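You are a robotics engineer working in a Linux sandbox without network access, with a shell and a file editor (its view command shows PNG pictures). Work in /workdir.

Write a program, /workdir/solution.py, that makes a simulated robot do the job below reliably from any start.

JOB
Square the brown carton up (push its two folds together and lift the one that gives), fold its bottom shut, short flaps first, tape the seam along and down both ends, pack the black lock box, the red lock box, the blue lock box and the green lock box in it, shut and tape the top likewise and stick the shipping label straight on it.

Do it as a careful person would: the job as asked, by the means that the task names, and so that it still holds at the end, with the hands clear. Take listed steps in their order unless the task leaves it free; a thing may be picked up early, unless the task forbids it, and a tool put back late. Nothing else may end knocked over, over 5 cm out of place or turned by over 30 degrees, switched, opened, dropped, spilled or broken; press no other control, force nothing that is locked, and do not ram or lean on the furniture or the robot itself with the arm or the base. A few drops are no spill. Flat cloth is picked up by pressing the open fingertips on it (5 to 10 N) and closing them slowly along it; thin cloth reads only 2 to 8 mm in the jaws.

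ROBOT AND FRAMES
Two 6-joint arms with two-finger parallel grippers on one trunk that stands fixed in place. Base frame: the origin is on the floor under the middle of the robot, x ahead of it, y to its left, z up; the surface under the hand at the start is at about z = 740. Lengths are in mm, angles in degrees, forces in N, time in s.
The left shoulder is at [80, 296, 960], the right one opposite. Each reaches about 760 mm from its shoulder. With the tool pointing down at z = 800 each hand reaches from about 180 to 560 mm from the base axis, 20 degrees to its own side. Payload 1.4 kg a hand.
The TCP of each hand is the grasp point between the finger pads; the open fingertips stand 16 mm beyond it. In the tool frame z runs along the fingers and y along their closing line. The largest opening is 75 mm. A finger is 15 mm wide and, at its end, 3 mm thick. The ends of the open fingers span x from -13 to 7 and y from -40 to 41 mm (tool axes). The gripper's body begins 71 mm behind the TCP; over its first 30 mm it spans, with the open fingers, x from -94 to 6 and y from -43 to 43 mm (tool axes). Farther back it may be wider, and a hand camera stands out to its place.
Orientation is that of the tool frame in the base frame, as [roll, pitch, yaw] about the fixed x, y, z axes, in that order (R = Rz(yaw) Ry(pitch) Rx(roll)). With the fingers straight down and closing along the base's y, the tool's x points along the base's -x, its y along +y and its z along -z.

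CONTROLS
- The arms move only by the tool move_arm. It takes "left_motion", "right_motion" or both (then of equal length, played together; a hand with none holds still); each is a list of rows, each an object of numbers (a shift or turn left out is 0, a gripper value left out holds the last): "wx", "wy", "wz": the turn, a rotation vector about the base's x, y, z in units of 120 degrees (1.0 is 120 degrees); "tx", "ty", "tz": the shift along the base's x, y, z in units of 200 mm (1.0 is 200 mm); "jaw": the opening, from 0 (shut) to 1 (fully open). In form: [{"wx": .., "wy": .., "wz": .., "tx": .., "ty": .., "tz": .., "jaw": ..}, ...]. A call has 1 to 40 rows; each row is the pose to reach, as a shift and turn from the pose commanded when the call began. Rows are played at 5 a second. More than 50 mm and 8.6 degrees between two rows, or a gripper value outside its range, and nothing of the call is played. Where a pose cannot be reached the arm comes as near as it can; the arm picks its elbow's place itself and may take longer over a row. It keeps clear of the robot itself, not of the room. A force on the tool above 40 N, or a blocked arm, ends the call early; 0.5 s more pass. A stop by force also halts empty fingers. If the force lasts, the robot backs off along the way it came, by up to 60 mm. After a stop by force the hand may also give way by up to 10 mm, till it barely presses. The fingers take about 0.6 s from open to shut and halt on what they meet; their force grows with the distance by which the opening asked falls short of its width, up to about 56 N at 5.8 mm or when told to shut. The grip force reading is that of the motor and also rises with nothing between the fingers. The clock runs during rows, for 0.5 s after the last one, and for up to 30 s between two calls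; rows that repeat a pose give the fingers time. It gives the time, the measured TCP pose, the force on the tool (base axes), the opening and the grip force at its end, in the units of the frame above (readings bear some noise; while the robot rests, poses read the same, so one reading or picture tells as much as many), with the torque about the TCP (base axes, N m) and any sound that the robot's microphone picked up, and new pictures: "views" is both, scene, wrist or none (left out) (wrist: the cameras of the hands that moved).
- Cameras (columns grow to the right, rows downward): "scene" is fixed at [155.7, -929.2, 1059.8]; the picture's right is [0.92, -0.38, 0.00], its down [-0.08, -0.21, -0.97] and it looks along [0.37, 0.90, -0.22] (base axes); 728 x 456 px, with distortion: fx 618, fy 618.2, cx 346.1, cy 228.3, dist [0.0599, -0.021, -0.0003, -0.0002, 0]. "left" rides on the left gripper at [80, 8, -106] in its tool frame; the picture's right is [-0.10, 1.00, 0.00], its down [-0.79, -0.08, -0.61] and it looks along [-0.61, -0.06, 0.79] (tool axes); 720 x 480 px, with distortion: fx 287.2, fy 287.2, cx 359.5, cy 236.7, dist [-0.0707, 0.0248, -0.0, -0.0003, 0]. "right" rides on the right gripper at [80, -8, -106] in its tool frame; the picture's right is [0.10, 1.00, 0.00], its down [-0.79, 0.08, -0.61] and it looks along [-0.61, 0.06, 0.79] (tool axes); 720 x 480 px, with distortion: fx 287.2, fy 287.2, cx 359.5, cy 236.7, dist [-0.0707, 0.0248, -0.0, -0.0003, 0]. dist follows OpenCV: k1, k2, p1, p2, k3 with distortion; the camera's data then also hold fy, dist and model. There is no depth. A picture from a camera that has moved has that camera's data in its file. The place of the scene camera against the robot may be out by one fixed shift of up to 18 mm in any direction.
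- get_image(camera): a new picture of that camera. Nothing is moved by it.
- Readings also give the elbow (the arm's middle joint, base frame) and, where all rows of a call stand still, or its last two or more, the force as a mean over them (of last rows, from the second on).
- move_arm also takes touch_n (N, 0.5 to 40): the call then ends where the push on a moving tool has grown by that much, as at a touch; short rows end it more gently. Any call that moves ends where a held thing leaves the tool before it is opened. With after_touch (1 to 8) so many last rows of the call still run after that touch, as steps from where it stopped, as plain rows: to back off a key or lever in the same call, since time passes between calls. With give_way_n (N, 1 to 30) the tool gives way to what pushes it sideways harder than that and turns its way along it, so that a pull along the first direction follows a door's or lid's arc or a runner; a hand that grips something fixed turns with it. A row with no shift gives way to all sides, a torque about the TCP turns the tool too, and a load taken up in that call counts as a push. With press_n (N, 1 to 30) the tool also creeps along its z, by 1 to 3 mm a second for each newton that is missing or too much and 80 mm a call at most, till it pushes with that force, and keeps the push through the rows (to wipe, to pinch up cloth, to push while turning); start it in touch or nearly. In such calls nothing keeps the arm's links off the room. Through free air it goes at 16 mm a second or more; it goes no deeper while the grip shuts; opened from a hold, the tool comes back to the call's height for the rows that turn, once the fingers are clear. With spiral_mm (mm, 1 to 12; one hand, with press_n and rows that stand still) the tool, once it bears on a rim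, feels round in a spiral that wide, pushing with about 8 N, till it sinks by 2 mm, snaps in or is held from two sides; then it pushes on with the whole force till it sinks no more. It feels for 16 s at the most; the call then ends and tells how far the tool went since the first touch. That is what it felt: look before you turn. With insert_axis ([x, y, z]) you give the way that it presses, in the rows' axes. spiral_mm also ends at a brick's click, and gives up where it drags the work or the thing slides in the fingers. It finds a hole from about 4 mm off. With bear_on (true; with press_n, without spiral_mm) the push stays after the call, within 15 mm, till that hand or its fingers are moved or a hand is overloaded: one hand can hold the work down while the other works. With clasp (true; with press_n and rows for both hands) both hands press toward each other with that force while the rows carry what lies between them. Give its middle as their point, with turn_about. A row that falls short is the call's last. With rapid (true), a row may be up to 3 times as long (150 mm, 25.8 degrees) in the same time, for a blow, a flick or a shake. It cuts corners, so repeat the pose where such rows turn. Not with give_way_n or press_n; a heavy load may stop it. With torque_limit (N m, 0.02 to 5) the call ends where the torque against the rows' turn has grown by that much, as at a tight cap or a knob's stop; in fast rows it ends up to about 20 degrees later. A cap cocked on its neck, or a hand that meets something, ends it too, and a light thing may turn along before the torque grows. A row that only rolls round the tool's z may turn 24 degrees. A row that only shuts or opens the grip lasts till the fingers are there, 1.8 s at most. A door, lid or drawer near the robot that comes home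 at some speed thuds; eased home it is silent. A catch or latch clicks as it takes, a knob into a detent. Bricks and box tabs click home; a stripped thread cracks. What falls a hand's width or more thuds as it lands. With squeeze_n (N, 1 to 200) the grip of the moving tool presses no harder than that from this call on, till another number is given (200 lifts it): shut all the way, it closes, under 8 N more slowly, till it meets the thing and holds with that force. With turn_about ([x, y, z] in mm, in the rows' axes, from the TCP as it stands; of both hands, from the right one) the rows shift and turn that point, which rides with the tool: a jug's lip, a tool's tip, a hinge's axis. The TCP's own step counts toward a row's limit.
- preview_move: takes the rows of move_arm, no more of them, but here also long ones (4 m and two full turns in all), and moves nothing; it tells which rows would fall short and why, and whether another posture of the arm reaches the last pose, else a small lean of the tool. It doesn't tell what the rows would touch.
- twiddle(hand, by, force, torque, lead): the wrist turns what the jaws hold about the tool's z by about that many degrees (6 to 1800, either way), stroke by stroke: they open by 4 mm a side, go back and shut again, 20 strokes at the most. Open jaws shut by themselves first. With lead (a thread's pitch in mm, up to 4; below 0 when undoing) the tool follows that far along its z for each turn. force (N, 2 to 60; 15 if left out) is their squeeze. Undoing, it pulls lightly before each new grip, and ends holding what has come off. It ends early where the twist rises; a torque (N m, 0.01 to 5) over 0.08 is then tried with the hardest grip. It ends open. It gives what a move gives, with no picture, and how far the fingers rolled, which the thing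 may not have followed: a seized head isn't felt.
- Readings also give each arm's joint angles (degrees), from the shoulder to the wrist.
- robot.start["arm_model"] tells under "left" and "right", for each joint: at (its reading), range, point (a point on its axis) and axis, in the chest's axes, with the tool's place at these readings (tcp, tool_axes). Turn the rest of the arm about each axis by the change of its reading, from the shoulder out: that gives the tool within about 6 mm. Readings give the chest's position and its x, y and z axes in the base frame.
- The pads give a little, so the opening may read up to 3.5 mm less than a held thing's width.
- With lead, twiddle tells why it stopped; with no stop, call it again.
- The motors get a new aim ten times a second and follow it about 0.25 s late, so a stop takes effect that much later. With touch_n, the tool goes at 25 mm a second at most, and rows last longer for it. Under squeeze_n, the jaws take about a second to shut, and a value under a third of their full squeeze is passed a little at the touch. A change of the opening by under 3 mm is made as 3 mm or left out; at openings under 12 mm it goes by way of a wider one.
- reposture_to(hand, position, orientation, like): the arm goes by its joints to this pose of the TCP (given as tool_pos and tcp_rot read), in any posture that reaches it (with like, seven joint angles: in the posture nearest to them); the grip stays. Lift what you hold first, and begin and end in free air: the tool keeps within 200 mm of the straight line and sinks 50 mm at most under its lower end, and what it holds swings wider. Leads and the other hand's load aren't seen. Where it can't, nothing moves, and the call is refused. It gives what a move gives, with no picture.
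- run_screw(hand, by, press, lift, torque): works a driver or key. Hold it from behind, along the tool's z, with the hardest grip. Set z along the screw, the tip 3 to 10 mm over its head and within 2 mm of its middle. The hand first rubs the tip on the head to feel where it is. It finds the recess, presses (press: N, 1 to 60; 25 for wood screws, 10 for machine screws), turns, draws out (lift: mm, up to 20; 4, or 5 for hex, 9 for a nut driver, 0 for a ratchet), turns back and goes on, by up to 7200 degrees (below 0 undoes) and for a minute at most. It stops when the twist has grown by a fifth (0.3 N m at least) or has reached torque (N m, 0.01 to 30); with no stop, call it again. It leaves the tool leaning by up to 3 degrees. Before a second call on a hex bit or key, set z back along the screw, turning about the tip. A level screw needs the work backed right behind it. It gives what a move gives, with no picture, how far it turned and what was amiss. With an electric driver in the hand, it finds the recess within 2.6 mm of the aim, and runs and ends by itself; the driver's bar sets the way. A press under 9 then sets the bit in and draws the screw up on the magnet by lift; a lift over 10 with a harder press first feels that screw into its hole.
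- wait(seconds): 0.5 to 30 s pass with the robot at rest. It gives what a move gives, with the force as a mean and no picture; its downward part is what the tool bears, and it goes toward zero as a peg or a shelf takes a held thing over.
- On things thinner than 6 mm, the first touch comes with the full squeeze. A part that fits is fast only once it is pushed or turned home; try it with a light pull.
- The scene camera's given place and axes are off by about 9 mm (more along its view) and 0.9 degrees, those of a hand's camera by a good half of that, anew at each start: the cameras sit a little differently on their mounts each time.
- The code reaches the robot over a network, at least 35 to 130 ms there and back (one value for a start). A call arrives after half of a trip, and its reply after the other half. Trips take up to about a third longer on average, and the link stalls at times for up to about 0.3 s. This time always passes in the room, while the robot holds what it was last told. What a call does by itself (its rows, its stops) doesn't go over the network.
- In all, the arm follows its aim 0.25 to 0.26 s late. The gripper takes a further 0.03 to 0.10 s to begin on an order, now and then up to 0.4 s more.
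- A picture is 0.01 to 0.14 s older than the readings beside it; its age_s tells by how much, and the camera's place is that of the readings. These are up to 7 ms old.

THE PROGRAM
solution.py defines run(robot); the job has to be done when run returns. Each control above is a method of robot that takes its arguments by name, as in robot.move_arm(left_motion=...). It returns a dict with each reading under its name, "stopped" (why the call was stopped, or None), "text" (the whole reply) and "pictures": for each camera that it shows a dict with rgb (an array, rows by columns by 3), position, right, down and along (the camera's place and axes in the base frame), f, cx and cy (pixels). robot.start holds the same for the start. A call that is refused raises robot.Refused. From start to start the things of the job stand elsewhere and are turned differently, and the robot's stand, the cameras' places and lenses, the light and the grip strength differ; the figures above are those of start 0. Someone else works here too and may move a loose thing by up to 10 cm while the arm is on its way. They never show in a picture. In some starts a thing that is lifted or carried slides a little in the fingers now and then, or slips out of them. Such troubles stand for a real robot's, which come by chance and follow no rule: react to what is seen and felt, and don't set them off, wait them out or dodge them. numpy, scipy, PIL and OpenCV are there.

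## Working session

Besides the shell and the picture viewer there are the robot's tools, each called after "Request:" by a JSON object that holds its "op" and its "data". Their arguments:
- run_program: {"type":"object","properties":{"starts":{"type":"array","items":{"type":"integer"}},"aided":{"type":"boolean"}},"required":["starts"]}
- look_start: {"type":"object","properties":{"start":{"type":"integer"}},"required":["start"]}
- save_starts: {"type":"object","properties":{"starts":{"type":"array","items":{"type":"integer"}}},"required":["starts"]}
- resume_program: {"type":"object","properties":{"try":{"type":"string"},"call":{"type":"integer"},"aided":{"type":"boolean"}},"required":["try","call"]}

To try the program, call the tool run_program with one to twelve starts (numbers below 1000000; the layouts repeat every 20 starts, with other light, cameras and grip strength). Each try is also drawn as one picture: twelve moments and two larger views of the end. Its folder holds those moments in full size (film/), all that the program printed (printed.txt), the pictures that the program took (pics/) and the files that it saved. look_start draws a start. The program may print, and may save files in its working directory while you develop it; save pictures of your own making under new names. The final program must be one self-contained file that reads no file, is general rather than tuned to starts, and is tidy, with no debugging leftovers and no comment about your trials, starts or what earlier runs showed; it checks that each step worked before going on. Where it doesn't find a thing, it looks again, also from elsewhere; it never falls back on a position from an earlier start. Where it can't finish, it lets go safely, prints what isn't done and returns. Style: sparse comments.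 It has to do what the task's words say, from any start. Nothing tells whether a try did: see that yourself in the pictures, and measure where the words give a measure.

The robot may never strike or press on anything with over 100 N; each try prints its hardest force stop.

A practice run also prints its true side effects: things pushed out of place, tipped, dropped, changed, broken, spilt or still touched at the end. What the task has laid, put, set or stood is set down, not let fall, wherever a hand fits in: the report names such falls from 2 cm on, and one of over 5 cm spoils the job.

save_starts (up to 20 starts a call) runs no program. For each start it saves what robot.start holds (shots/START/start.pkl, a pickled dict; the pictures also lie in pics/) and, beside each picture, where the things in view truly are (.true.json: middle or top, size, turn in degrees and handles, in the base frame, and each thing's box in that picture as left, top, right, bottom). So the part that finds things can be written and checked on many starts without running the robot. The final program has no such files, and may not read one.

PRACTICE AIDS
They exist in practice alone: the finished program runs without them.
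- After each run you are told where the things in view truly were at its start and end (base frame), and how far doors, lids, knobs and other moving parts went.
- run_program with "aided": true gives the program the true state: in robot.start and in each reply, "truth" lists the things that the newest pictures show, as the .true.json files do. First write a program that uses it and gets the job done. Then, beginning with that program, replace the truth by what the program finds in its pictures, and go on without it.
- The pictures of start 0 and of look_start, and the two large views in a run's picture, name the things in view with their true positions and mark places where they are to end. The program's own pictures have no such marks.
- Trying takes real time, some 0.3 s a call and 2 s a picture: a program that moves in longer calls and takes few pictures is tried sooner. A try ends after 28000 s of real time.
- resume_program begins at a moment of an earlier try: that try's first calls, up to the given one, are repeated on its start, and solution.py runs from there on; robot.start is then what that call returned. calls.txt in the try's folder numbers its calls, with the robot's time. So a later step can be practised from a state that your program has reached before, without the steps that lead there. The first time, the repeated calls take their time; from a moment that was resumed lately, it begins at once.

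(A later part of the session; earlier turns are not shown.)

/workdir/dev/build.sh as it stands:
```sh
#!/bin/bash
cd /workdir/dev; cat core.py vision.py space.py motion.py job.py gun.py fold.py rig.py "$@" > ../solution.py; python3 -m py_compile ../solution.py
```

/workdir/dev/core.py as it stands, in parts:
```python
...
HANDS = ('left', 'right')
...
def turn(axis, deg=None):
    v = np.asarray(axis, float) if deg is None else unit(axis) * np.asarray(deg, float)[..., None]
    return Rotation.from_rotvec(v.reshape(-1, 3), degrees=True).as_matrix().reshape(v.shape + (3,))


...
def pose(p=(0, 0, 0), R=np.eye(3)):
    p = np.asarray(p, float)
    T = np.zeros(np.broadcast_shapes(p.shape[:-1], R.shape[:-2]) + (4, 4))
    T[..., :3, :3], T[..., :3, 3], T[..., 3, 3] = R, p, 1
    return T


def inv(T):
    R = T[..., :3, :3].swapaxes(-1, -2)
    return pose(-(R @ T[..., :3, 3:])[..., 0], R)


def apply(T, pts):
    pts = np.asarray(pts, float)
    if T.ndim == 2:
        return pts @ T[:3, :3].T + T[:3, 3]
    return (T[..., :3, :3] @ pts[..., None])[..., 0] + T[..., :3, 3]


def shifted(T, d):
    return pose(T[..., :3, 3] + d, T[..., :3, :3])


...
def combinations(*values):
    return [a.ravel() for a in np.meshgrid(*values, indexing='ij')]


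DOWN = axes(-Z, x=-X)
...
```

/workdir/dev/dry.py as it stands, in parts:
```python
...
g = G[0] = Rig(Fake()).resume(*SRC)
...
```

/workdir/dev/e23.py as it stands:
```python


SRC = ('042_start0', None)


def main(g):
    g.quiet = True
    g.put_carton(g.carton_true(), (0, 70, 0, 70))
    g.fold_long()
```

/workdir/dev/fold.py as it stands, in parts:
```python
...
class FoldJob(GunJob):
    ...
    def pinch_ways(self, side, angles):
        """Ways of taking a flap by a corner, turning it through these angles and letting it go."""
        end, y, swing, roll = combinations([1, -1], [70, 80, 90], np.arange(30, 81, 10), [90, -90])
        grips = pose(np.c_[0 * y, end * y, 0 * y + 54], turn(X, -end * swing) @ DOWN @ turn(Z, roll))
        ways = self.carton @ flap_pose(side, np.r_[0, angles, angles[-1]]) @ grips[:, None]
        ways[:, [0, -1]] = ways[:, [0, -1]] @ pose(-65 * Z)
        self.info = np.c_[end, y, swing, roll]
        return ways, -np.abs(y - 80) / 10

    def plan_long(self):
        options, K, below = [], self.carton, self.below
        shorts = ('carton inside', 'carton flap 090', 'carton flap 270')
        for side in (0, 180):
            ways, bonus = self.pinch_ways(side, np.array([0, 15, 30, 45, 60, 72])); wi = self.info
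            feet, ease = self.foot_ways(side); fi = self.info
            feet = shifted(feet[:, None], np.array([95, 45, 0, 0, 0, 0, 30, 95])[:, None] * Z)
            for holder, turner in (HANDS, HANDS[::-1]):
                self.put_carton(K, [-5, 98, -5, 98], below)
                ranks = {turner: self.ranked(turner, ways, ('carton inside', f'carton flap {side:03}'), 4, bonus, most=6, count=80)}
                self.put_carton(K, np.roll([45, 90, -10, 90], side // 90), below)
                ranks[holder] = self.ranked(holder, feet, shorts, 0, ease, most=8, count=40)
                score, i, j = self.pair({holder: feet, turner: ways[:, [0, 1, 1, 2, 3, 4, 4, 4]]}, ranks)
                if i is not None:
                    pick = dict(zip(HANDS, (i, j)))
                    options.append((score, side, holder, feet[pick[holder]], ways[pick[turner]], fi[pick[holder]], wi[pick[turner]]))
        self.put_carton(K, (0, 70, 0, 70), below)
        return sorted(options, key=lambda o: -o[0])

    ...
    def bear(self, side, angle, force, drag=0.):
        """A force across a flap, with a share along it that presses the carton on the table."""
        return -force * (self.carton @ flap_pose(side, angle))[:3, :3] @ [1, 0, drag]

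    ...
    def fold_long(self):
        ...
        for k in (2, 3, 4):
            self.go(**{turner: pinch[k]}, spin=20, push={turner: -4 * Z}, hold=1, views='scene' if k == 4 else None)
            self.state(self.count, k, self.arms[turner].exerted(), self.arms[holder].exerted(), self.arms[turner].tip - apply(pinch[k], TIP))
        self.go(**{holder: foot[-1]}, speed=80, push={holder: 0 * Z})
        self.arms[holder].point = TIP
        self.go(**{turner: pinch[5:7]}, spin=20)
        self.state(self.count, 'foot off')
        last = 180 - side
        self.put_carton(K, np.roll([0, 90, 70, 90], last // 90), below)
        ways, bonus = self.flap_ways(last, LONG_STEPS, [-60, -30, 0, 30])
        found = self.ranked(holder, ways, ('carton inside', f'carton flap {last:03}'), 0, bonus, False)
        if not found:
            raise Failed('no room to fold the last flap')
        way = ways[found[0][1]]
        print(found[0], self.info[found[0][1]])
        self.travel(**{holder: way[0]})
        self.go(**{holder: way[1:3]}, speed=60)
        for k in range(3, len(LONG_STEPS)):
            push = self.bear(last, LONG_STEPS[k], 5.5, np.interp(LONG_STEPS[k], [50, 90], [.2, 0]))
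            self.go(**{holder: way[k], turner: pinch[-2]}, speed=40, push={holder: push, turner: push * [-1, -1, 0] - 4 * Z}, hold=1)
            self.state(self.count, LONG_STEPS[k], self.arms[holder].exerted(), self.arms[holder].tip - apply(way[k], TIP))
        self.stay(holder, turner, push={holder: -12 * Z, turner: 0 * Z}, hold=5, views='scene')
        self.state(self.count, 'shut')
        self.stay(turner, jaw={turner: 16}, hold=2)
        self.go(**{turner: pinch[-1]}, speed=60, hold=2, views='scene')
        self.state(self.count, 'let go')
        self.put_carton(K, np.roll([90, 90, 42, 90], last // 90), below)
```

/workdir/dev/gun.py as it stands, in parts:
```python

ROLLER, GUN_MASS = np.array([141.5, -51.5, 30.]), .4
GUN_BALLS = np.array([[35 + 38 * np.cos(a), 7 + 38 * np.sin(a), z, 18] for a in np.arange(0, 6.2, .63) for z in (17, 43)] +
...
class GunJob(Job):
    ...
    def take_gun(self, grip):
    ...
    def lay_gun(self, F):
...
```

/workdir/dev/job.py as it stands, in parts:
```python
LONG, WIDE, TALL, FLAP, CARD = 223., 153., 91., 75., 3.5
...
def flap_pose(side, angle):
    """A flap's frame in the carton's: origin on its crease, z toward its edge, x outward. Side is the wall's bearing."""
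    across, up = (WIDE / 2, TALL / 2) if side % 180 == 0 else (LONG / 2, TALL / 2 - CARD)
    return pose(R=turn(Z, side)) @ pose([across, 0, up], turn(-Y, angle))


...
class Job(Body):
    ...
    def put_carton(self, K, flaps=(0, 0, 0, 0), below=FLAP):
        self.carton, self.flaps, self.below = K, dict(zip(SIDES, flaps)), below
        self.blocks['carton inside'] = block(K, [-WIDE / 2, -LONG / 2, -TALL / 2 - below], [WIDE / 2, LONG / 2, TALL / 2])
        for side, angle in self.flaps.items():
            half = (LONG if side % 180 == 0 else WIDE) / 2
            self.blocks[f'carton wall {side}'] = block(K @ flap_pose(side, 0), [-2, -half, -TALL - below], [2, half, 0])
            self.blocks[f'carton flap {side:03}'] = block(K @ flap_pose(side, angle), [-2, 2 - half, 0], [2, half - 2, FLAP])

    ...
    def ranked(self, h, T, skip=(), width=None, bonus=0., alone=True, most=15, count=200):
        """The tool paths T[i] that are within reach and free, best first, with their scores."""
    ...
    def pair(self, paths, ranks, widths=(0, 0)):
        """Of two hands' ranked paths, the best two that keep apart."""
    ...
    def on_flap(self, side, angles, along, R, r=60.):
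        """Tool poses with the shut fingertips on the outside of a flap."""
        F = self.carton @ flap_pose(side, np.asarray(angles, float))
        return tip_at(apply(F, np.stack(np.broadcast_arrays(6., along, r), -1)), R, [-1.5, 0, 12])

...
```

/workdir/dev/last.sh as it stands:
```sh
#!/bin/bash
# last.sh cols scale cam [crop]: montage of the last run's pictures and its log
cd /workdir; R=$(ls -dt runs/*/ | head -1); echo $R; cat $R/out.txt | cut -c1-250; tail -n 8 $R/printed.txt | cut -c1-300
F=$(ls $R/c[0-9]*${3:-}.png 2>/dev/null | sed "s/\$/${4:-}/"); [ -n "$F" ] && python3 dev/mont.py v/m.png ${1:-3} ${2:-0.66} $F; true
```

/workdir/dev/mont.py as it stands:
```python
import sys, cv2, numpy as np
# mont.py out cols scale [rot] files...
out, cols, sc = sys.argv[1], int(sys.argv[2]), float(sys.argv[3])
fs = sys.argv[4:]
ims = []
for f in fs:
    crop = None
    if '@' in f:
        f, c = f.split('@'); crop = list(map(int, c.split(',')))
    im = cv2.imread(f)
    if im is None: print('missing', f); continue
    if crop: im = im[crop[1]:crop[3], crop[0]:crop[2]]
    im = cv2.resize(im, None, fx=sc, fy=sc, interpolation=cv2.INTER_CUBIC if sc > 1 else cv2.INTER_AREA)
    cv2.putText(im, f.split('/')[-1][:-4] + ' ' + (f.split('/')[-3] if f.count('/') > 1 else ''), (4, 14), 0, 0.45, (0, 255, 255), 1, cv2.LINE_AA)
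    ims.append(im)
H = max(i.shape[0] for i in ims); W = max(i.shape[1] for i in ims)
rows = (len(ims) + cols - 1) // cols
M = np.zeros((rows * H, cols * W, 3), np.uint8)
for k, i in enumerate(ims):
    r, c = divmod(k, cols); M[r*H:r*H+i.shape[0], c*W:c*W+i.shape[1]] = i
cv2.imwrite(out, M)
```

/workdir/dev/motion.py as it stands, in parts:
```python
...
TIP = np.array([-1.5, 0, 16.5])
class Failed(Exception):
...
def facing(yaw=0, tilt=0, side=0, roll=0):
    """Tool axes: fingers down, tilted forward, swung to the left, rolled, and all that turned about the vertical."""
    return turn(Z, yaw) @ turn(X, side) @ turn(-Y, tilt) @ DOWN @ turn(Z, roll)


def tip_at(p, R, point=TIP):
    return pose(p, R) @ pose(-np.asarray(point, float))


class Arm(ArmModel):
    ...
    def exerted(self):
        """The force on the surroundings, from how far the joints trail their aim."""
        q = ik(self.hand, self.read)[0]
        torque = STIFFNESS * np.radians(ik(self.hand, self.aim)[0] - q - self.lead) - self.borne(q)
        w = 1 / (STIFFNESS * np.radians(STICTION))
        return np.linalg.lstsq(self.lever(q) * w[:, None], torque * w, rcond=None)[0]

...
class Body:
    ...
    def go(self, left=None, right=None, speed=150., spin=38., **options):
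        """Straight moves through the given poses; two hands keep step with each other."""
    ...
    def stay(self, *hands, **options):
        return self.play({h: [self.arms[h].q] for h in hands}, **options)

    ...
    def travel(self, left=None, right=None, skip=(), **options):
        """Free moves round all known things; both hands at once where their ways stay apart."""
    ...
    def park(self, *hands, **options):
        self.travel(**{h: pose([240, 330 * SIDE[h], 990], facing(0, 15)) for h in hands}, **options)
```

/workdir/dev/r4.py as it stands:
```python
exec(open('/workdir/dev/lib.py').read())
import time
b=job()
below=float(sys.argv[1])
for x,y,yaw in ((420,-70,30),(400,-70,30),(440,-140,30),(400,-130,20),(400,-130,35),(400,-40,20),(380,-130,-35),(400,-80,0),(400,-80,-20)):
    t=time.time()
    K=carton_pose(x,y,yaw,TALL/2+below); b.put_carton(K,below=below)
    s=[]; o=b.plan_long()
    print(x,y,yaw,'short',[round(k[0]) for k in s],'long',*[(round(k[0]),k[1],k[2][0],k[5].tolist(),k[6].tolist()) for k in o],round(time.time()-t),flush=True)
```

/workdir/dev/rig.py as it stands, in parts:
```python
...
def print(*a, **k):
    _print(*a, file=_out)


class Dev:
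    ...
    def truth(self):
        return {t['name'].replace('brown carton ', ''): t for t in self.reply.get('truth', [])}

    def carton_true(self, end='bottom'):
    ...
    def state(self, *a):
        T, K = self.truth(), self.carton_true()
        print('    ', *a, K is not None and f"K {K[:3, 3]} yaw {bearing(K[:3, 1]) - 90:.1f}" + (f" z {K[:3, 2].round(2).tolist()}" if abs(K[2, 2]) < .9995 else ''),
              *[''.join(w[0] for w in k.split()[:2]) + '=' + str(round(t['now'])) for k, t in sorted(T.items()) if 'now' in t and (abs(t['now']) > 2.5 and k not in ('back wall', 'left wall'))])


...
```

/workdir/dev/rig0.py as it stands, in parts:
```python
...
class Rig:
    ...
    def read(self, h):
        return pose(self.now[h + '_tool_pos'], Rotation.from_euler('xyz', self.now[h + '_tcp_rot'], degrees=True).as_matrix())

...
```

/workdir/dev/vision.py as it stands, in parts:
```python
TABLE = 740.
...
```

```bash
cd /workdir; python3 - <<'E'
s=open('dev/fold.py').read()
s=s.replace("np.array([0, 15, 30, 45, 60, 72])","np.array([0, 14, 28, 40, 48, 55])").replace("[70, 80, 90], np.arange(30, 81, 10)","[70, 80, 90, 98], np.arange(30, 81, 10)").replace("0 * y + 54], turn(X, -end","0 * y + 56], turn(X, -end")
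s=s.replace("np.roll([45, 90, -10, 90]","np.roll([42, 90, -10, 90]").replace("np.roll([0, 90, 70, 90]","np.roll([0, 90, 55, 90]").replace("np.roll([90, 90, 42, 90]","np.roll([90, 90, 32, 90]")
open('dev/fold.py','w').write(s)
E
dev/build.sh e23.py; python3 dev/dry.py 46 | grep -v '^    '; timeout 500 python3 dev/r4.py 75; timeout 500 python3 dev/r4.py 3.5
```

```text
resumed 46 135.7
43.78136671972574 0 right [-10 -90 -10 -10] [ 1 90 70 90]
(14.0, 4388) [ 20.   0. 240.   0.   0.]
420 -70 30 short [] long (44, 0, 'r', [-10, -90, 0, -20], [1, 90, 70, 90]) (36, 180, 'r', [0, 90, -10, -30], [-1, 80, 80, -90]) 0
400 -70 30 short [] long (41, 0, 'r', [-10, -90, 0, -20], [1, 90, 70, 90]) (34, 180, 'r', [0, 90, -10, -30], [-1, 98, 70, -90]) 0
440 -140 30 short [] long (45, 0, 'r', [-10, -90, -10, -10], [1, 80, 80, 90]) (34, 180, 'r', [10, 90, 0, -30], [-1, 90, 80, -90]) 0
400 -130 20 short [] long (48, 0, 'r', [-10, -90, 0, -20], [1, 80, 80, 90]) (41, 180, 'r', [0, 90, 0, -30], [-1, 80, 80, -90]) 0
400 -130 35 short [] long (45, 0, 'r', [-10, -90, -10, -10], [1, 80, 80, 90]) (34, 180, 'r', [10, 90, 0, -30], [-1, 90, 80, -90]) 0
400 -40 20 short [] long (42, 0, 'r', [-10, -90, 0, -20], [1, 80, 80, 90]) (41, 180, 'r', [0, 90, 0, -30], [-1, 80, 80, -90]) 0
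380 -130 -35 short [] long 0
400 -80 0 short [] long (35, 0, 'r', [0, -90, 10, -30], [1, 90, 70, 90]) (30, 180, 'r', [-10, 90, 10, -10], [-1, 80, 80, -90]) 0
400 -80 -20 short [] long (32, 0, 'l', [-20, 90, 0, -10], [-1, 80, 80, -90]) 0
420 -70 30 short [] long (39, 180, 'r', [0, 90, 0, -30], [-1, 98, 70, -90]) (27, 0, 'r', [-10, -90, 0, -20], [1, 98, 60, 90]) 0
400 -70 30 short [] long (36, 180, 'r', [0, 90, 0, -30], [-1, 98, 70, -90]) (27, 0, 'r', [-10, -90, 0, -20], [1, 98, 60, 90]) 0
440 -140 30 short [] long (42, 0, 'r', [-10, -90, 0, -20], [1, 90, 70, 90]) (37, 180, 'r', [0, 90, 0, -30], [-1, 98, 70, -90]) 0
400 -130 20 short [] long (41, 180, 'r', [0, 90, 0, -30], [-1, 98, 70, -90]) (37, 0, 'r', [-10, -90, 0, -20], [1, 90, 70, 90]) 1
400 -130 35 short [] long (40, 0, 'r', [-10, -90, 0, -20], [1, 90, 70, 90]) (36, 180, 'r', [0, 90, 0, -30], [-1, 98, 70, -90]) 0
400 -40 20 short [] long (40, 180, 'r', [-10, 90, 0, -20], [-1, 90, 70, -90]) (28, 0, 'r', [-10, -90, 0, -20], [1, 98, 60, 90]) 0
380 -130 -35 short [] long 0
400 -80 0 short [] long (35, 0, 'r', [0, -90, 10, -30], [1, 90, 70, 90]) (35, 180, 'r', [-10, 90, 10, -10], [-1, 80, 80, -90]) 0
400 -80 -20 short [] long (29, 0, 'l', [-20, 90, 0, -10], [-1, 98, 60, 90]) (13, 180, 'l', [0, -90, 0, -30], [1, 98, 60, 90]) 0
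```

```bash
cd /workdir; cat >> dev/fold.py <<'E'

    def hold_shut(self, side):
        """The left hand shuts the sprung long flap and holds both down, a finger on either side of the seam."""
        angles = np.array([10, 10, 30, 50, 65, 78, 90])
        tilt, way_round, y = combinations(np.arange(0, 56, 5), [90, -90], [60, 75, 90])
        out = 1 if side == 0 else -1
        p = apply(flap_pose(side, angles), [4, 0, 50]) - out * 26.5 * X
        p[0, 2] += 50
        R = turn(-X, tilt) @ turn(Z, way_round) @ DOWN
        ways = self.carton @ tip_at(p + y[:, None, None] * Y, R[:, None], [0, 0, 14])
        found = self.ranked('left', ways, ('carton inside', 'carton flap', 'carton wall'), 50, -np.abs(tilt - 30) / 10 + y / 30, False)
        if not found:
            raise Failed('no room to hold the flaps shut')
        i = found[0][1]
        print(found[0], tilt[i], way_round[i], y[i])
        self.travel(left=ways[i, 0], jaw={'left': 50})
        self.go(left=ways[i, 1:3], speed=60)
        for k in range(3, len(angles)):
            self.go(left=ways[i, k], speed=40, push={'left': self.bear(side, angles[k], 5, .3 * (k < 5))}, hold=1)
            self.state(self.count, angles[k], self.left.exerted(), self.left.tip - apply(ways[i, k], TIP))
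        self.stay('left', push={'left': -16 * Z}, hold=3)
        self.go(right=shifted(self.right.goal, 60 * Z), speed=60, push={'right': 0 * Z}, hold=3, views='scene')
        self.put_carton(self.carton, (90, 90, 90, 90), self.below)
        self.state(self.count, 'held')
E
sed -i 's/        self.put_carton(K, np.roll(\[90, 90, 32, 90\], last \/\/ 90), below)/&\n        return side/; s/ways, bonus = self.flap_ways(last, LONG_STEPS, \[-60, -30, 0, 30\])/ways, bonus = self.flap_ways(last, LONG_STEPS, np.array([-30, -50]) * (1 if last == 0 else -1))/' dev/fold.py
cat > dev/e23.py <<'E'


SRC = ('042_start0', None)


def main(g):
    g.quiet = True
    g.put_carton(g.carton_true(), (0, 70, 0, 70))
    side = g.fold_long()
    g.hold_shut(side)
E
dev/build.sh e23.py; python3 dev/dry.py 46 | grep -v '^    '
```

```text
resumed 46 135.7
43.78136671972574 0 right [-10 -90 -10 -10] [ 1 90 70 90]
(2.4717580501341887, 2188) [ 20.   0. 210.  30.   0.]
(18.0, 41) 30 -90 90
```

Request:
{"op": "resume_program", "data": {"try": "042_start0", "call": 46, "aided": true}}

```text
start 0: the program ran to its end; ended at 191 s after 29 calls; force stops 0; side effects: ct carton left bottom is still touched; ct carton back bottom is still touched; ct carton front bottom is still touched; picture: runs/043_start0/film.png
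truly, at the start (base frame, mm): brown carton middle [415.0, -91.0, 742.0], turned -110.0 degrees; black lock box middle [336.0, 121.0, 758.0], turned -149.0 degrees; brown carton inside top [378.0, -78.0, 818.0], turned -110.0 degrees; red lock box middle [314.0, 288.0, 758.0], turned 158.0 degrees; blue lock box middle [522.0, 112.0, 758.0], turned 165.0 degrees; green lock box middle [478.0, 234.0, 758.0], turned -9.0 degrees; shipping label middle [679.0, 115.0, 815.0], turned -83.0 degrees; brown carton front bottom flap middle [336.0, -63.0, 742.0], turned to 0.0 degrees (shut 90.0, open 0.0); brown carton left bottom flap middle [352.0, -31.0, 748.0], turned to 0.0 degrees (shut 90.0, open 0.0); brown carton back bottom flap middle [286.0, -204.0, 751.0], turned to 0.0 degrees (shut 90.0, open 0.0); brown carton left wall middle [427.0, -58.0, 748.0], turned to 2.0 degrees (shut 90.0, open 0.0); brown carton back wall middle [365.0, -232.0, 751.0], turned to 178.0 degrees (shut 90.0, open 0.0); brown carton right bottom flap middle [278.0, -239.0, 744.0], turned to -0.0 degrees (shut 90.0, open 0.0); brown carton right wall middle [353.0, -266.0, 744.0], turned to 2.0 degrees (shut 90.0, open 0.0); brown carton left top flap middle [502.0, -85.0, 748.0], turned to 0.0 degrees (shut 90.0, open 0.0); brown carton front top flap middle [494.0, -120.0, 742.0], turned to 0.0 degrees (shut 90.0, open 0.0)
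truly, at the end (base frame, mm): brown carton middle [370.0, -139.0, 861.0], turned -50.0 degrees; black lock box middle [336.0, 121.0, 758.0], turned -149.0 degrees; red lock box middle [314.0, 288.0, 758.0], turned 158.0 degrees; shipping label middle [679.0, 115.0, 815.0], turned -83.0 degrees; brown carton left bottom flap middle [382.0, -37.0, 901.0], turned to 93.9 degrees (shut 90.0, open 0.0); brown carton front bottom flap middle [377.0, -133.0, 944.0], turned to 14.0 degrees (shut 90.0, open 0.0); brown carton left wall middle [359.0, -6.0, 861.0], turned to 87.4 degrees (shut 90.0, open 0.0); brown carton back bottom flap middle [463.0, -70.0, 907.0], turned to 90.1 degrees (shut 90.0, open 0.0); brown carton right bottom flap middle [480.0, -148.0, 903.0], turned to 89.8 degrees (shut 90.0, open 0.0); brown carton back wall middle [492.0, -45.0, 861.0], turned to 92.6 degrees (shut 90.0, open 0.0); brown carton left top flap middle [359.0, -6.0, 782.0], turned to 0.0 degrees (shut 90.0, open 0.0); brown carton right wall middle [503.0, -178.0, 861.0], turned to 87.4 degrees (shut 90.0, open 0.0); brown carton back top flap middle [492.0, -45.0, 778.0], turned to -1.0 degrees (shut 90.0, open 0.0); brown carton front top flap middle [370.0, -139.0, 778.0], turned to -0.7 degrees (shut 90.0, open 0.0); brown carton right top flap middle [503.0, -178.0, 782.0], turned to -0.0 degrees (shut 90.0, open 0.0); blue tape gun middle [460.0, -417.0, 769.0], turned 14.0 degrees
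truly, parts that move: brown carton front bottom flap turns from 90 (shut) to 0 (open) degrees: 0 at the start, -0.1 to 28.7 on the way, 14 at the end; brown carton left bottom flap turns from 90 (shut) to 0 (open) degrees: 0 at the start, 0 to 119.4 on the way, 93.9 at the end; brown carton back bottom flap turns from 90 (shut) to 0 (open) degrees: 0 at the start, -13.7 to 90.1 on the way, 90.1 at the end; brown carton left wall turns from 90 (shut) to 0 (open) degrees: 2 at the start, 2 to 91 on the way, 87.4 at the end; brown carton back wall turns from 90 (shut) to 0 (open) degrees: 178 at the start, 89 to 178 on the way, 92.6 at the end; brown carton right bottom flap turns from 90 (shut) to 0 (open) degrees: -0 at the start, -0 to 121.1 on the way, 89.8 at the end; brown carton right wall turns from 90 (shut) to 0 (open) degrees: 2 at the start, 2 to 91 on the way, 87.4 at the end; brown carton left top flap turns from 90 (shut) to 0 (open) degrees: 0 at the start, 0 to 0 on the way, 0 at the end
```

```bash
cd /workdir; dev/last.sh 2 1.3 _scene "@60,0,560,330" | head -60
```

```text
runs/043_start0/
resumed 46 135.7
43.78136671972574 0 right [-10 -90 -10 -10] [ 1 90 70 90]
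     50 foot [ 0.  -0.6 -3.8] K [ 402.  -121.   861.3] yaw 25.9 lb=102 rb=98 rw=88
     51 2 [ 1.5 -1.8 -4.8] [-0.  -0.7 -3.8] [0.4 0.2 2.1] K [ 401.6 -120.2  861.3] yaw 26.0 bb=12 lb=102 rb=98 rw=88
     52 3 [ 2.4 -2.4 -5.5] [-0.  -0.7 -3.7] [ 0.5 -0.2  2.7] K [ 401.6 -120.4  861.3] yaw 25.9 bb=26 lb=102 rb=99 rw=88
     53 4 [ 1.8 -1.5 -4.8] [-0.1 -0.7 -3.7] [-0.4 -0.5  1.8] K [ 401.5 -120.   861.3] yaw 26.0 bb=38 lb=102 rb=99 rw=88
     55 foot off K [ 401.1 -119.5  861.6] yaw 25.7 bb=54 lb=86 rb=88 rw=89
(2.4717580501341887, 2188) [ 20.   0. 210.  30.   0.]
     58 15 [ 4.   1.6 -0.3] [ 0.3  0.9 -3.7] K [ 403.6 -118.6  862. ] yaw 27.6 bb=55 fb=15 lb=86 rb=88 rw=88
     59 30 [ 3.4  1.7 -0.8] [-3.7 -2.8 -5.2] K [ 410.2 -113.8  861.3] yaw 29.8 bb=55 fb=17 lb=86 rb=88 rw=88
     60 42 [ 3.3  2.  -2.9] [-7.5 -5.7 -4.6] K [ 414.3 -110.5  861.3] yaw 30.9 bb=55 bt=3 fb=19 lb=86 rb=88 rw=88
     61 52 [ 3.2  2.2 -4.6] [-11.   -8.2  -4.1] K [ 417.6 -107.5  861.3] yaw 31.9 bb=55 bt=4 fb=20 lb=86 rb=88 rw=88
     62 65 [ 3.2  2.3 -6.3] [-15.  -10.6  -3.7] K [ 421.5 -104.2  861.3] yaw 32.9 bb=56 bt=5 fb=23 lb=86 rb=88 rw=88
     63 78 [ 2.8  2.3 -7.5] [-19.2 -12.9  -2.6] K [ 425.  -101.   861.3] yaw 34.0 bb=56 bt=5 fb=25 lb=86 rb=88 rw=88
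     64 90 [ 2.7  2.3 -8.9] [-23.3 -14.6  -1.6] K [426.9 -99.3 861.3] yaw 34.4 bb=56 bt=6 fb=28 ft=-3 lb=86 rb=88 rw=89
     65 shut K [427.1 -98.8 861.4] yaw 34.4 bb=55 fb=29 ft=-4 lb=86 rb=88 rw=89
     67 let go K [433.4 -93.8 861. ] yaw 34.8 bb=30 bt=6 fb=27 ft=-10 lb=86 rb=86 rw=89
(18.0, 41) 30 -90 90
     70 50 [-4.6  0.6 -2.3] [10.7  0.2 -1.2] K [434.4 -93.  860.7] yaw 34.7 bb=62 bt=7 fb=27 ft=-11 lb=88 rb=88 rw=89
     71 65 [-3.  -1.1 -5.9] [17.3  2.6  8.1] K [434.4 -93.  860.7] yaw 34.7 bb=63 bt=7 fb=27 ft=-11 lb=88 rb=88 rw=89
     72 78 [-2.6 -3.3 -9. ] [21.8  4.3 18.5] K [434.4 -93.  860.7] yaw 34.7 bb=62 bt=7 fb=27 ft=-11 lb=88 rb=88 rw=89
     73 90 [ -1.6  -3.8 -10.2] [26.6  5.9 22.7] K [434.4 -93.  860.7] yaw 34.7 bb=65 bt=7 fb=27 ft=-11 lb=88 rb=88 rw=89
     75 held K [431.  -92.  861.3] yaw 39.2 bb=90 fb=14 lb=94 rb=90 rw=87
```

View /workdir/v/m.png

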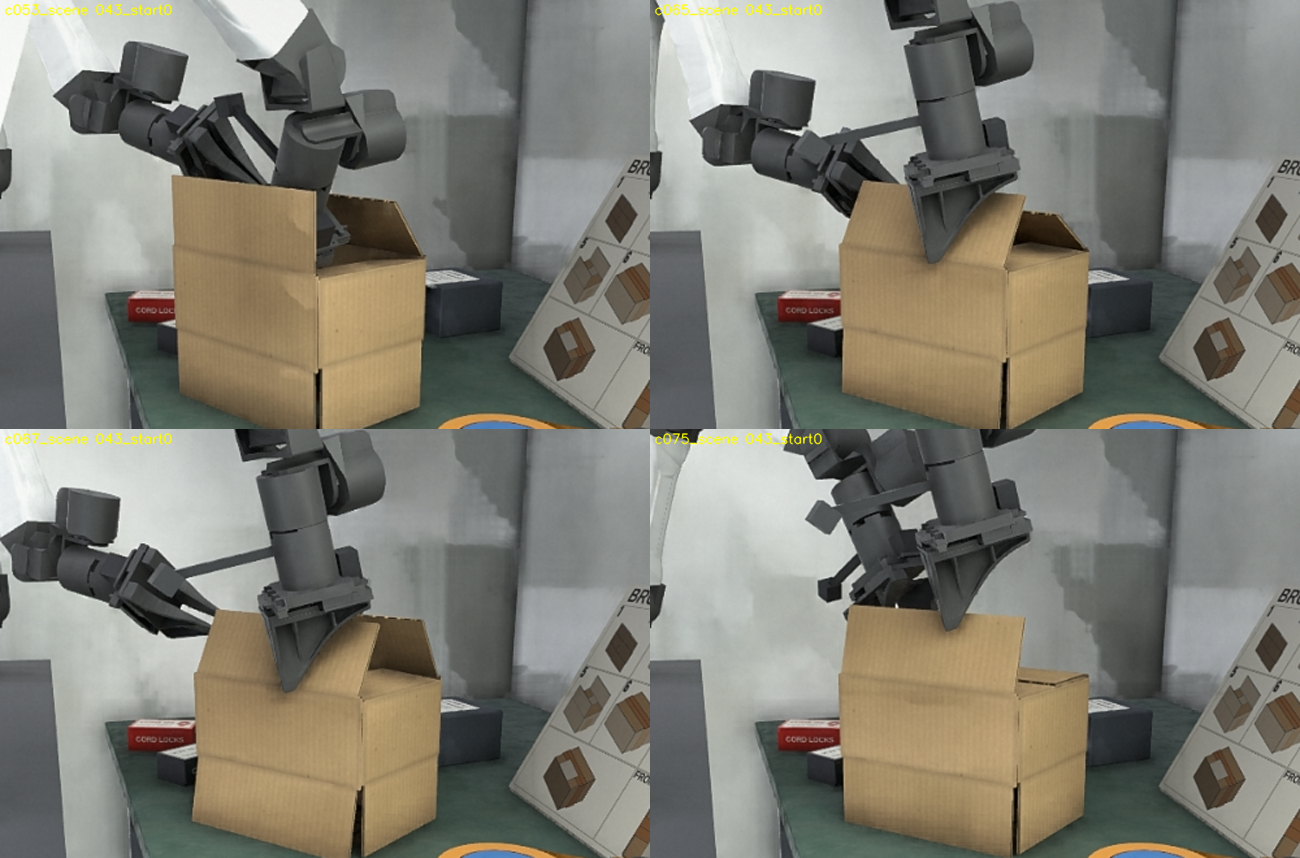

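```bash
cd /workdir; cat > dev/fold.py <<'E'


SHORT_STEPS = np.array([-22, -22, 0, 20, 35, 50, 70, 90, 105, 118])
LONG_STEPS = np.array([5, 5, 30, 45, 58, 70, 80, 90])
PINCH_STEPS = np.array([0, 14, 28, 40, 48, 56])
FOOT = np.array([-52, 0, -16.5])
SHORT_FLAPS = ('carton inside', 'carton flap 090', 'carton flap 270')


class FoldJob(GunJob):
    def set_flaps(self, *flaps):
        self.put_carton(self.carton, flaps, self.below)

    def flap_ways(self, side, angles, along):
        """Ways of pushing a flap through these angles with the shut fingertips, and how good each is."""
        inward, sideways, roll, change = combinations(np.arange(-40, 41, 10), np.arange(-45, 46, 15), np.arange(0, 360, 30), [0, .5])
        lean = 1 - change[:, None] * np.clip(angles / angles[-1], 0, 1)
        R = turn(Y, inward[:, None] * lean) @ turn(X, sideways[:, None] * lean) @ (DOWN @ turn(Z, roll))[:, None]
        ways = self.on_flap(side, angles, along, self.carton[:3, :3] @ turn(Z, side) @ R)
        ways[:, 0, 2, 3] += 40
        self.info = np.c_[inward, sideways, roll, change]
        return ways, -np.abs(inward - 25 + angles[2]) / 6 - np.abs(sideways) / 15

    def foot_ways(self, side):
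        """Ways of pressing both short flaps down with the long edge of the fingers, leaving room for one long flap."""
        lean, way_round, skew, x = combinations(np.arange(-40, 41, 10), [90, -90], [-20, -10, 0, 10, 20], [-10, -20, -30])
        R = turn(Y, lean) @ turn(Z, way_round + skew) @ DOWN @ turn(Y, 34)
        feet = self.carton @ pose(R=turn(Z, side)) @ tip_at(x[:, None] * X + (TALL / 2 - 8) * Z, R, FOOT)
        self.info = np.c_[lean, way_round, skew, x]
        return shifted(feet[:, None], np.array([95, 45, 0, 0, 0, 0, 30, 95])[:, None] * Z), -np.abs(lean) / 10 - np.abs(skew) / 10

    def pinch_ways(self, side):
        """Ways of taking a flap by a corner, turning it inward and letting it go."""
        end, y, swing, roll = combinations([1, -1], [70, 80, 90, 98], np.arange(30, 81, 10), [90, -90])
        grips = pose(np.c_[0 * y, end * y, 0 * y + 56], turn(X, -end * swing) @ DOWN @ turn(Z, roll))
        ways = self.carton @ flap_pose(side, np.r_[0, PINCH_STEPS, PINCH_STEPS[-1]]) @ grips[:, None]
        ways[:, [0, -1]] = ways[:, [0, -1]] @ pose(-65 * Z)
        self.info = np.c_[end, y, swing, roll]
        return ways, -np.abs(y - 80) / 10

    def plan_long(self):
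        options = []
        for side in (0, 180):
            ways, bonus = self.pinch_ways(side); wi = self.info
            feet, ease = self.foot_ways(side); fi = self.info
            self.set_flaps(-5, 98, -5, 98)
            ranks = {'left': self.ranked('left', ways, ('carton inside', f'carton flap {side:03}'), 4, bonus, most=6, count=80)}
            self.set_flaps(*np.roll([42, 90, -10, 90], side // 90))
            ranks['right'] = self.ranked('right', feet, SHORT_FLAPS, 0, ease, most=8, count=40)
            score, i, j = self.pair({'right': feet, 'left': ways[:, [0, 1, 1, 2, 3, 4, 4, 4]]}, ranks)
            if i is not None:
                options.append((score, side, ways[i], feet[j], wi[i], fi[j]))
        self.set_flaps(0, 70, 0, 70)
        return sorted(options, key=lambda o: -o[0])

    def plan_pair(self, sides, angles, alongs):
        options, skip = [], ('carton inside', *(f'carton flap {side:03}' for side in sides))
        for order in (sides, sides[::-1]):
            for along in alongs:
                paths, ranks, info = {}, {}, {}
                for h, side in zip(HANDS, order):
                    paths[h], bonus = self.flap_ways(side, angles, along if side == sides[0] else -along)
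                    ranks[h] = self.ranked(h, paths[h], skip, 0, bonus, count=60)
                score, i, j = self.pair(paths, ranks)
                if i is not None:
                    options.append((score, dict(zip(HANDS, order)), {'left': paths['left'][i], 'right': paths['right'][j]}, along, self.info[i], self.info[j]))
        return sorted(options, key=lambda o: -o[0])

    def bear(self, side, angle, force, drag=0.):
        """A force across a flap, with a share along it that presses the carton on the table."""
        return -force * (self.carton @ flap_pose(side, angle))[:3, :3] @ [1, 0, drag]

    def push_pair(self, sides, angles, forces, alongs=(0,)):
        """Two fingertips push opposite flaps over, so that their forces on the carton cancel."""
        self.park(*HANDS)
        options = self.plan_pair(sides, angles, alongs)
        if not options:
            raise Failed('no room to fold the flaps')
        score, sides, ways = options[0][:3]
        print(score, sides, *options[0][3:])
        at = lambda k: {h: ways[h][k] for h in HANDS}
        self.travel(**{h: shifted(T, 30 * Z) for h, T in at(0).items()}, jaw={h: 0 for h in HANDS})
        self.go(**at(slice(0, 2)), speed=80)
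        self.go(**at(2), speed=40)
        for k, force in enumerate(forces, 3):
            self.go(**at(k), speed=45, push={h: self.bear(sides[h], angles[k], force) for h in HANDS}, hold=1 + 15 * (k == len(angles) - 1))
            self.state(self.count, angles[k], self.left.exerted(), self.right.exerted())
        back = np.flatnonzero(angles >= .45 * angles[-1])[::-1]
        self.go(**at(back), speed=70, push={h: 0 * Z for h in HANDS})
        self.go(**{h: shifted(T, 70 * Z) for h, T in at(back[-1]).items()})
        self.state(self.count, 'free')

    def fold_short(self):
        self.push_pair((90, 270), SHORT_STEPS, (4.5, 4.5, 4.5, 3.5, 2.5, 2.5, 2.5))
        self.set_flaps(0, 70, 0, 70)

    def fold_long(self):
        self.park(*HANDS)
        options = self.plan_long()
        if not options:
            raise Failed('no room to fold the long flaps')
        score, side, pinch, foot = options[0][:4]
        print(score, side, *options[0][4:])
        self.travel(left=pinch[0], right=foot[0], jaw={'right': 0, 'left': 30})
        self.right.point = FOOT
        self.go(left=pinch[1], right=foot[1], speed=60)
        self.go(left=pinch[1], right=foot[2], speed=40, push={'right': -4 * Z}, jaw={'left': 0}, squeeze_n=30, hold=2)
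        self.state(self.count, 'foot', self.right.exerted())
        self.go(left=pinch[2:5], spin=20, push={'left': -3 * Z}, hold=1)
        self.go(right=foot[-1], speed=80, push={'right': 0 * Z})
        self.right.point = TIP
        self.finish_pinch(pinch[5:])
        self.set_flaps(*np.roll([30, 86, 0, 86], side // 90))
        self.park('right')
        side = 180 - side
        ways, bonus = self.pinch_ways(side)
        self.set_flaps(*np.roll([0, 98, 30, 98], side // 90))
        found = self.ranked('left', ways, ('carton inside', f'carton flap {side:03}'), 4, bonus, False, 6)
        if not found:
            raise Failed('no room to fold the last flap')
        pinch = ways[found[0][1]]
        print(found[0], self.info[found[0][1]])
        self.travel(left=pinch[0], jaw={'left': 30})
        self.go(left=pinch[1], speed=60)
        self.stay('left', jaw={'left': 0}, hold=4)
        self.go(left=pinch[2:5], spin=20, push={'left': -3 * Z})
        self.finish_pinch(pinch[5:])
        self.set_flaps(30, 86, 30, 86)
        self.push_pair((0, 180), LONG_STEPS, (3.5, 5, 5, 5, 7), (-30, 0, 30, 60))
        self.set_flaps(50, 88, 50, 88)

    def finish_pinch(self, way):
        self.go(left=way[:-1], spin=20, hold=8)
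        self.state(self.count, 'turned')
        self.go(left=way[0], spin=20, push={'left': 0 * Z})
        self.stay('left', jaw={'left': 18}, hold=2)
        self.go(left=way[0] @ pose(-65 * Z), speed=60)
        self.state(self.count, 'let go')

    def hold_shut(self):
        """The left hand presses both long flaps down, a finger on either side of the seam."""
        tilt, way_round, y = combinations(np.arange(0, 56, 5), [90, -90], [60, 75, 90])
        R = turn(-X, tilt) @ turn(Z, way_round) @ DOWN
        ways = self.carton @ tip_at(y[:, None, None] * Y + (TALL / 2 + np.array([85, 45, 20, 2]))[:, None] * Z, R[:, None], [0, 0, 15])
        found = self.ranked('left', ways, ('carton inside', 'carton flap', 'carton wall'), 60, -np.abs(tilt - 30) / 10 + y / 30, False)
        if not found:
            raise Failed('no room to hold the flaps shut')
        i = found[0][1]
        print(found[0], tilt[i], way_round[i], y[i])
        self.travel(left=ways[i, 0], jaw={'left': 60})
        self.go(left=ways[i, 1], speed=60)
        self.go(left=ways[i, 2], speed=30, push={'left': -7 * Z})
        self.state(self.count, self.left.exerted())
        self.go(left=ways[i, 3], speed=30, push={'left': -15 * Z}, hold=3, views='scene')
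        self.set_flaps(90, 90, 90, 90)
        self.state(self.count, 'held', self.left.exerted())
E
cat > dev/e23.py <<'E'


SRC = ('042_start0', None)


def main(g):
    g.quiet = True
    g.put_carton(g.carton_true(), (0, 70, 0, 70))
    g.fold_long()
    g.park(*HANDS)
    g.take_gun(pose([-66, -19, 24], facing(0, 0)))
    g.lay_gun(pose([400, -490, TABLE], turn(Z, 60)))
    g.take_gun(pose([-47, -19, 24], facing(0, 25, 0, 180)))
    g.state(g.count, 'gun', g.truth().get('blue tape gun'), g.right.now @ inv(g.grip))
    g.hold_shut()
E
sed -i 's/GUN_MASS = np.array(\[141.5, -51.5, 30.\]), .4$/GUN_MASS = np.array([141.5, -51.5, 30.]), .44/' dev/gun.py
dev/build.sh e23.py; python3 dev/dry.py 46 | grep -v '^    '
```

```text
resumed 46 135.7
43.78136671972574 0 [ 1 90 70 90] [-10 -90 -10 -10]
(13.2, 95) [ -1  98  80 -90]
28.47517801141443 {'left': 180, 'right': 0} 0 [-10.  45.   0.   0.] [-30.   30.    0.    0.5]
 [   0.9    0.5    0.  -490. ]
 [  -0.     0.     1.   775. ]
 [   0.     0.     0.     1. ]] K [ 403.  -120.8  861.3] yaw 25.8 lb=68 rb=69 rw=88
(18.0, 41) 30 -90 90
```

Request:
{"op": "resume_program", "data": {"try": "042_start0", "call": 46, "aided": true}}

```text
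start 0: the program ran to its end; ended at 243 s after 48 calls; force stops 0; side effects: ct gun is still touched; ct carton back bottom is still touched; picture: runs/044_start0/film.png
truly, at the start (base frame, mm): brown carton middle [415.0, -91.0, 742.0], turned -110.0 degrees; black lock box middle [336.0, 121.0, 758.0], turned -149.0 degrees; brown carton inside top [378.0, -78.0, 818.0], turned -110.0 degrees; red lock box middle [314.0, 288.0, 758.0], turned 158.0 degrees; blue lock box middle [522.0, 112.0, 758.0], turned 165.0 degrees; green lock box middle [478.0, 234.0, 758.0], turned -9.0 degrees; shipping label middle [679.0, 115.0, 815.0], turned -83.0 degrees; brown carton front bottom flap middle [336.0, -63.0, 742.0], turned to 0.0 degrees (shut 90.0, open 0.0); brown carton left bottom flap middle [352.0, -31.0, 748.0], turned to 0.0 degrees (shut 90.0, open 0.0); brown carton back bottom flap middle [286.0, -204.0, 751.0], turned to 0.0 degrees (shut 90.0, open 0.0); brown carton left wall middle [427.0, -58.0, 748.0], turned to 2.0 degrees (shut 90.0, open 0.0); brown carton back wall middle [365.0, -232.0, 751.0], turned to 178.0 degrees (shut 90.0, open 0.0); brown carton right bottom flap middle [278.0, -239.0, 744.0], turned to -0.0 degrees (shut 90.0, open 0.0); brown carton right wall middle [353.0, -266.0, 744.0], turned to 2.0 degrees (shut 90.0, open 0.0); brown carton left top flap middle [502.0, -85.0, 748.0], turned to 0.0 degrees (shut 90.0, open 0.0); brown carton front top flap middle [494.0, -120.0, 742.0], turned to 0.0 degrees (shut 90.0, open 0.0)
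truly, at the end (base frame, mm): brown carton middle [294.0, -238.0, 861.0], turned -34.0 degrees; blue lock box middle [522.0, 112.0, 758.0], turned 165.0 degrees; shipping label middle [679.0, 115.0, 815.0], turned -83.0 degrees; blue tape gun middle [398.0, -481.0, 802.0], turned 59.0 degrees; brown carton back wall middle [384.0, -113.0, 861.0], turned to 91.6 degrees (shut 90.0, open 0.0); brown carton left wall middle [247.0, -113.0, 861.0], turned to 88.4 degrees (shut 90.0, open 0.0); brown carton left bottom flap middle [277.0, -134.0, 912.0], turned to 76.8 degrees (shut 90.0, open 0.0); brown carton back top flap middle [384.0, -113.0, 778.0], turned to -0.8 degrees (shut 90.0, open 0.0); brown carton left top flap middle [247.0, -113.0, 782.0], turned to 0.0 degrees (shut 90.0, open 0.0); brown carton back bottom flap middle [377.0, -123.0, 943.0], turned to 18.4 degrees (shut 90.0, open 0.0); brown carton right bottom flap middle [400.0, -217.0, 906.0], turned to 85.5 degrees (shut 90.0, open 0.0); brown carton front bottom flap middle [294.0, -238.0, 945.0], turned to -0.3 degrees (shut 90.0, open 0.0); brown carton front top flap middle [295.0, -237.0, 778.0], turned to 1.7 degrees (shut 90.0, open 0.0); brown carton right wall middle [431.0, -239.0, 861.0], turned to 88.4 degrees (shut 90.0, open 0.0); brown carton right top flap middle [431.0, -239.0, 782.0], turned to -0.0 degrees (shut 90.0, open 0.0); label feeder middle [705.0, 118.0, 777.0], turned -83.0 degrees
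truly, parts that move: brown carton front bottom flap turns from 90 (shut) to 0 (open) degrees: 0 at the start, -0.3 to 0.1 on the way, -0.3 at the end; brown carton left bottom flap turns from 90 (shut) to 0 (open) degrees: 0 at the start, 0 to 99.8 on the way, 76.8 at the end; brown carton back bottom flap turns from 90 (shut) to 0 (open) degrees: 0 at the start, -0.1 to 54.9 on the way, 18.4 at the end; brown carton left wall turns from 90 (shut) to 0 (open) degrees: 2 at the start, 2 to 88.8 on the way, 88.4 at the end; brown carton back wall turns from 90 (shut) to 0 (open) degrees: 178 at the start, 91.2 to 178 on the way, 91.6 at the end; brown carton right bottom flap turns from 90 (shut) to 0 (open) degrees: -0 at the start, -0 to 96.8 on the way, 85.5 at the end; brown carton right wall turns from 90 (shut) to 0 (open) degrees: 2 at the start, 2 to 88.8 on the way, 88.4 at the end; brown carton left top flap turns from 90 (shut) to 0 (open) degrees: 0 at the start, 0 to 0 on the way, 0 at the end
```

```bash
cd /workdir; dev/last.sh 2 1.3 _scene "@60,0,660,400" | head -60
```

```text
runs/044_start0/
resumed 46 135.7
43.78136671972584 0 [ 1 90 70 90] [-10 -90 -10 -10]
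     50 foot [ 0.1 -0.3 -3.4] K [ 401.6 -121.4  861.3] yaw 25.5 lb=100 rb=97 rw=88
     53 turned K [ 400.4 -120.2  861.3] yaw 25.4 bb=55 lb=86 rb=88 rw=89
     56 let go K [ 383.4 -117.6  861.3] yaw 32.4 bb=27 lb=81 rb=86 rw=88
(13.2, 95) [ -1  98  80 -90]
     62 turned K [ 383.4 -117.6  861.3] yaw 32.4 bb=27 lb=81 rb=86 rw=88
     65 let go K [ 383.4 -117.6  861.3] yaw 32.4 bb=27 lb=81 rb=86 rw=88
28.09674361499463 {'left': 0, 'right': 180} 0 [  0. -45.  30.   0.] [ 20. -15. 240.   0.]
     70 45 [-0.8  0.1  0.5] [ 0.3  0.2 -0.7] K [ 352.9 -139.5  861.3] yaw 29.6 bb=26 lb=81 rb=86 rw=88
     71 58 [-0.8 -0.8 -0.9] [ 0.6  0.5 -1.2] K [ 348.1 -159.1  861.3] yaw 44.6 bb=21 lb=79 rb=86 rw=88
     72 70 [-0.6 -0.4 -0.6] [ 0.2  1.  -2.4] K [ 349.6 -162.5  861.3] yaw 47.1 bb=18 lb=77 rb=85 rw=88
     73 80 [-0.1 -0.6 -0.6] [-0.1  0.3 -1.1] K [ 351.9 -163.1  861.5] yaw 49.0 bb=18 lb=77 rb=85 rw=88
     74 90 [ 0.2  0.1 -0.3] [ 0.1 -0.  -0.9] K [ 352.1 -162.8  861.4] yaw 49.4 bb=18 lb=77 rb=85 rw=88
     76 free K [ 352.4 -162.8  861.3] yaw 49.5 bb=18 lb=77 rb=85 rw=88
     90 gun {'name': 'blue tape gun', 'centre': [397.0, -481.0, 801.0], 'size': [307.0, 125.0, 58.0], 'yaw': 59.0, 'tilt': 1, 'foot_top_z': [770.0, 832.0], 'handles': [[364.0, -570.0, 800.0]]} [[   0.5   -0.9    0.   400. ]
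 [   0.9    0.5   -0.  -487. ]
 [   0.     0.     1.   770.4]
 [   0.     0.     0.     1. ]] K [ 352.5 -162.6  861.3] yaw 49.5 lb=77 rb=85 rw=88
(18.0, 41) 30 -90 90
     93 [ 0.4  0.3 -1.5] K [ 349.  -167.6  861.2] yaw 50.5 bb=18 lb=77 rb=85 rw=88
     94 held [-0.   1.1  0.4] K [ 339.  -175.8  861.3] yaw 55.2 bb=18 lb=77 rb=86 rw=88
```

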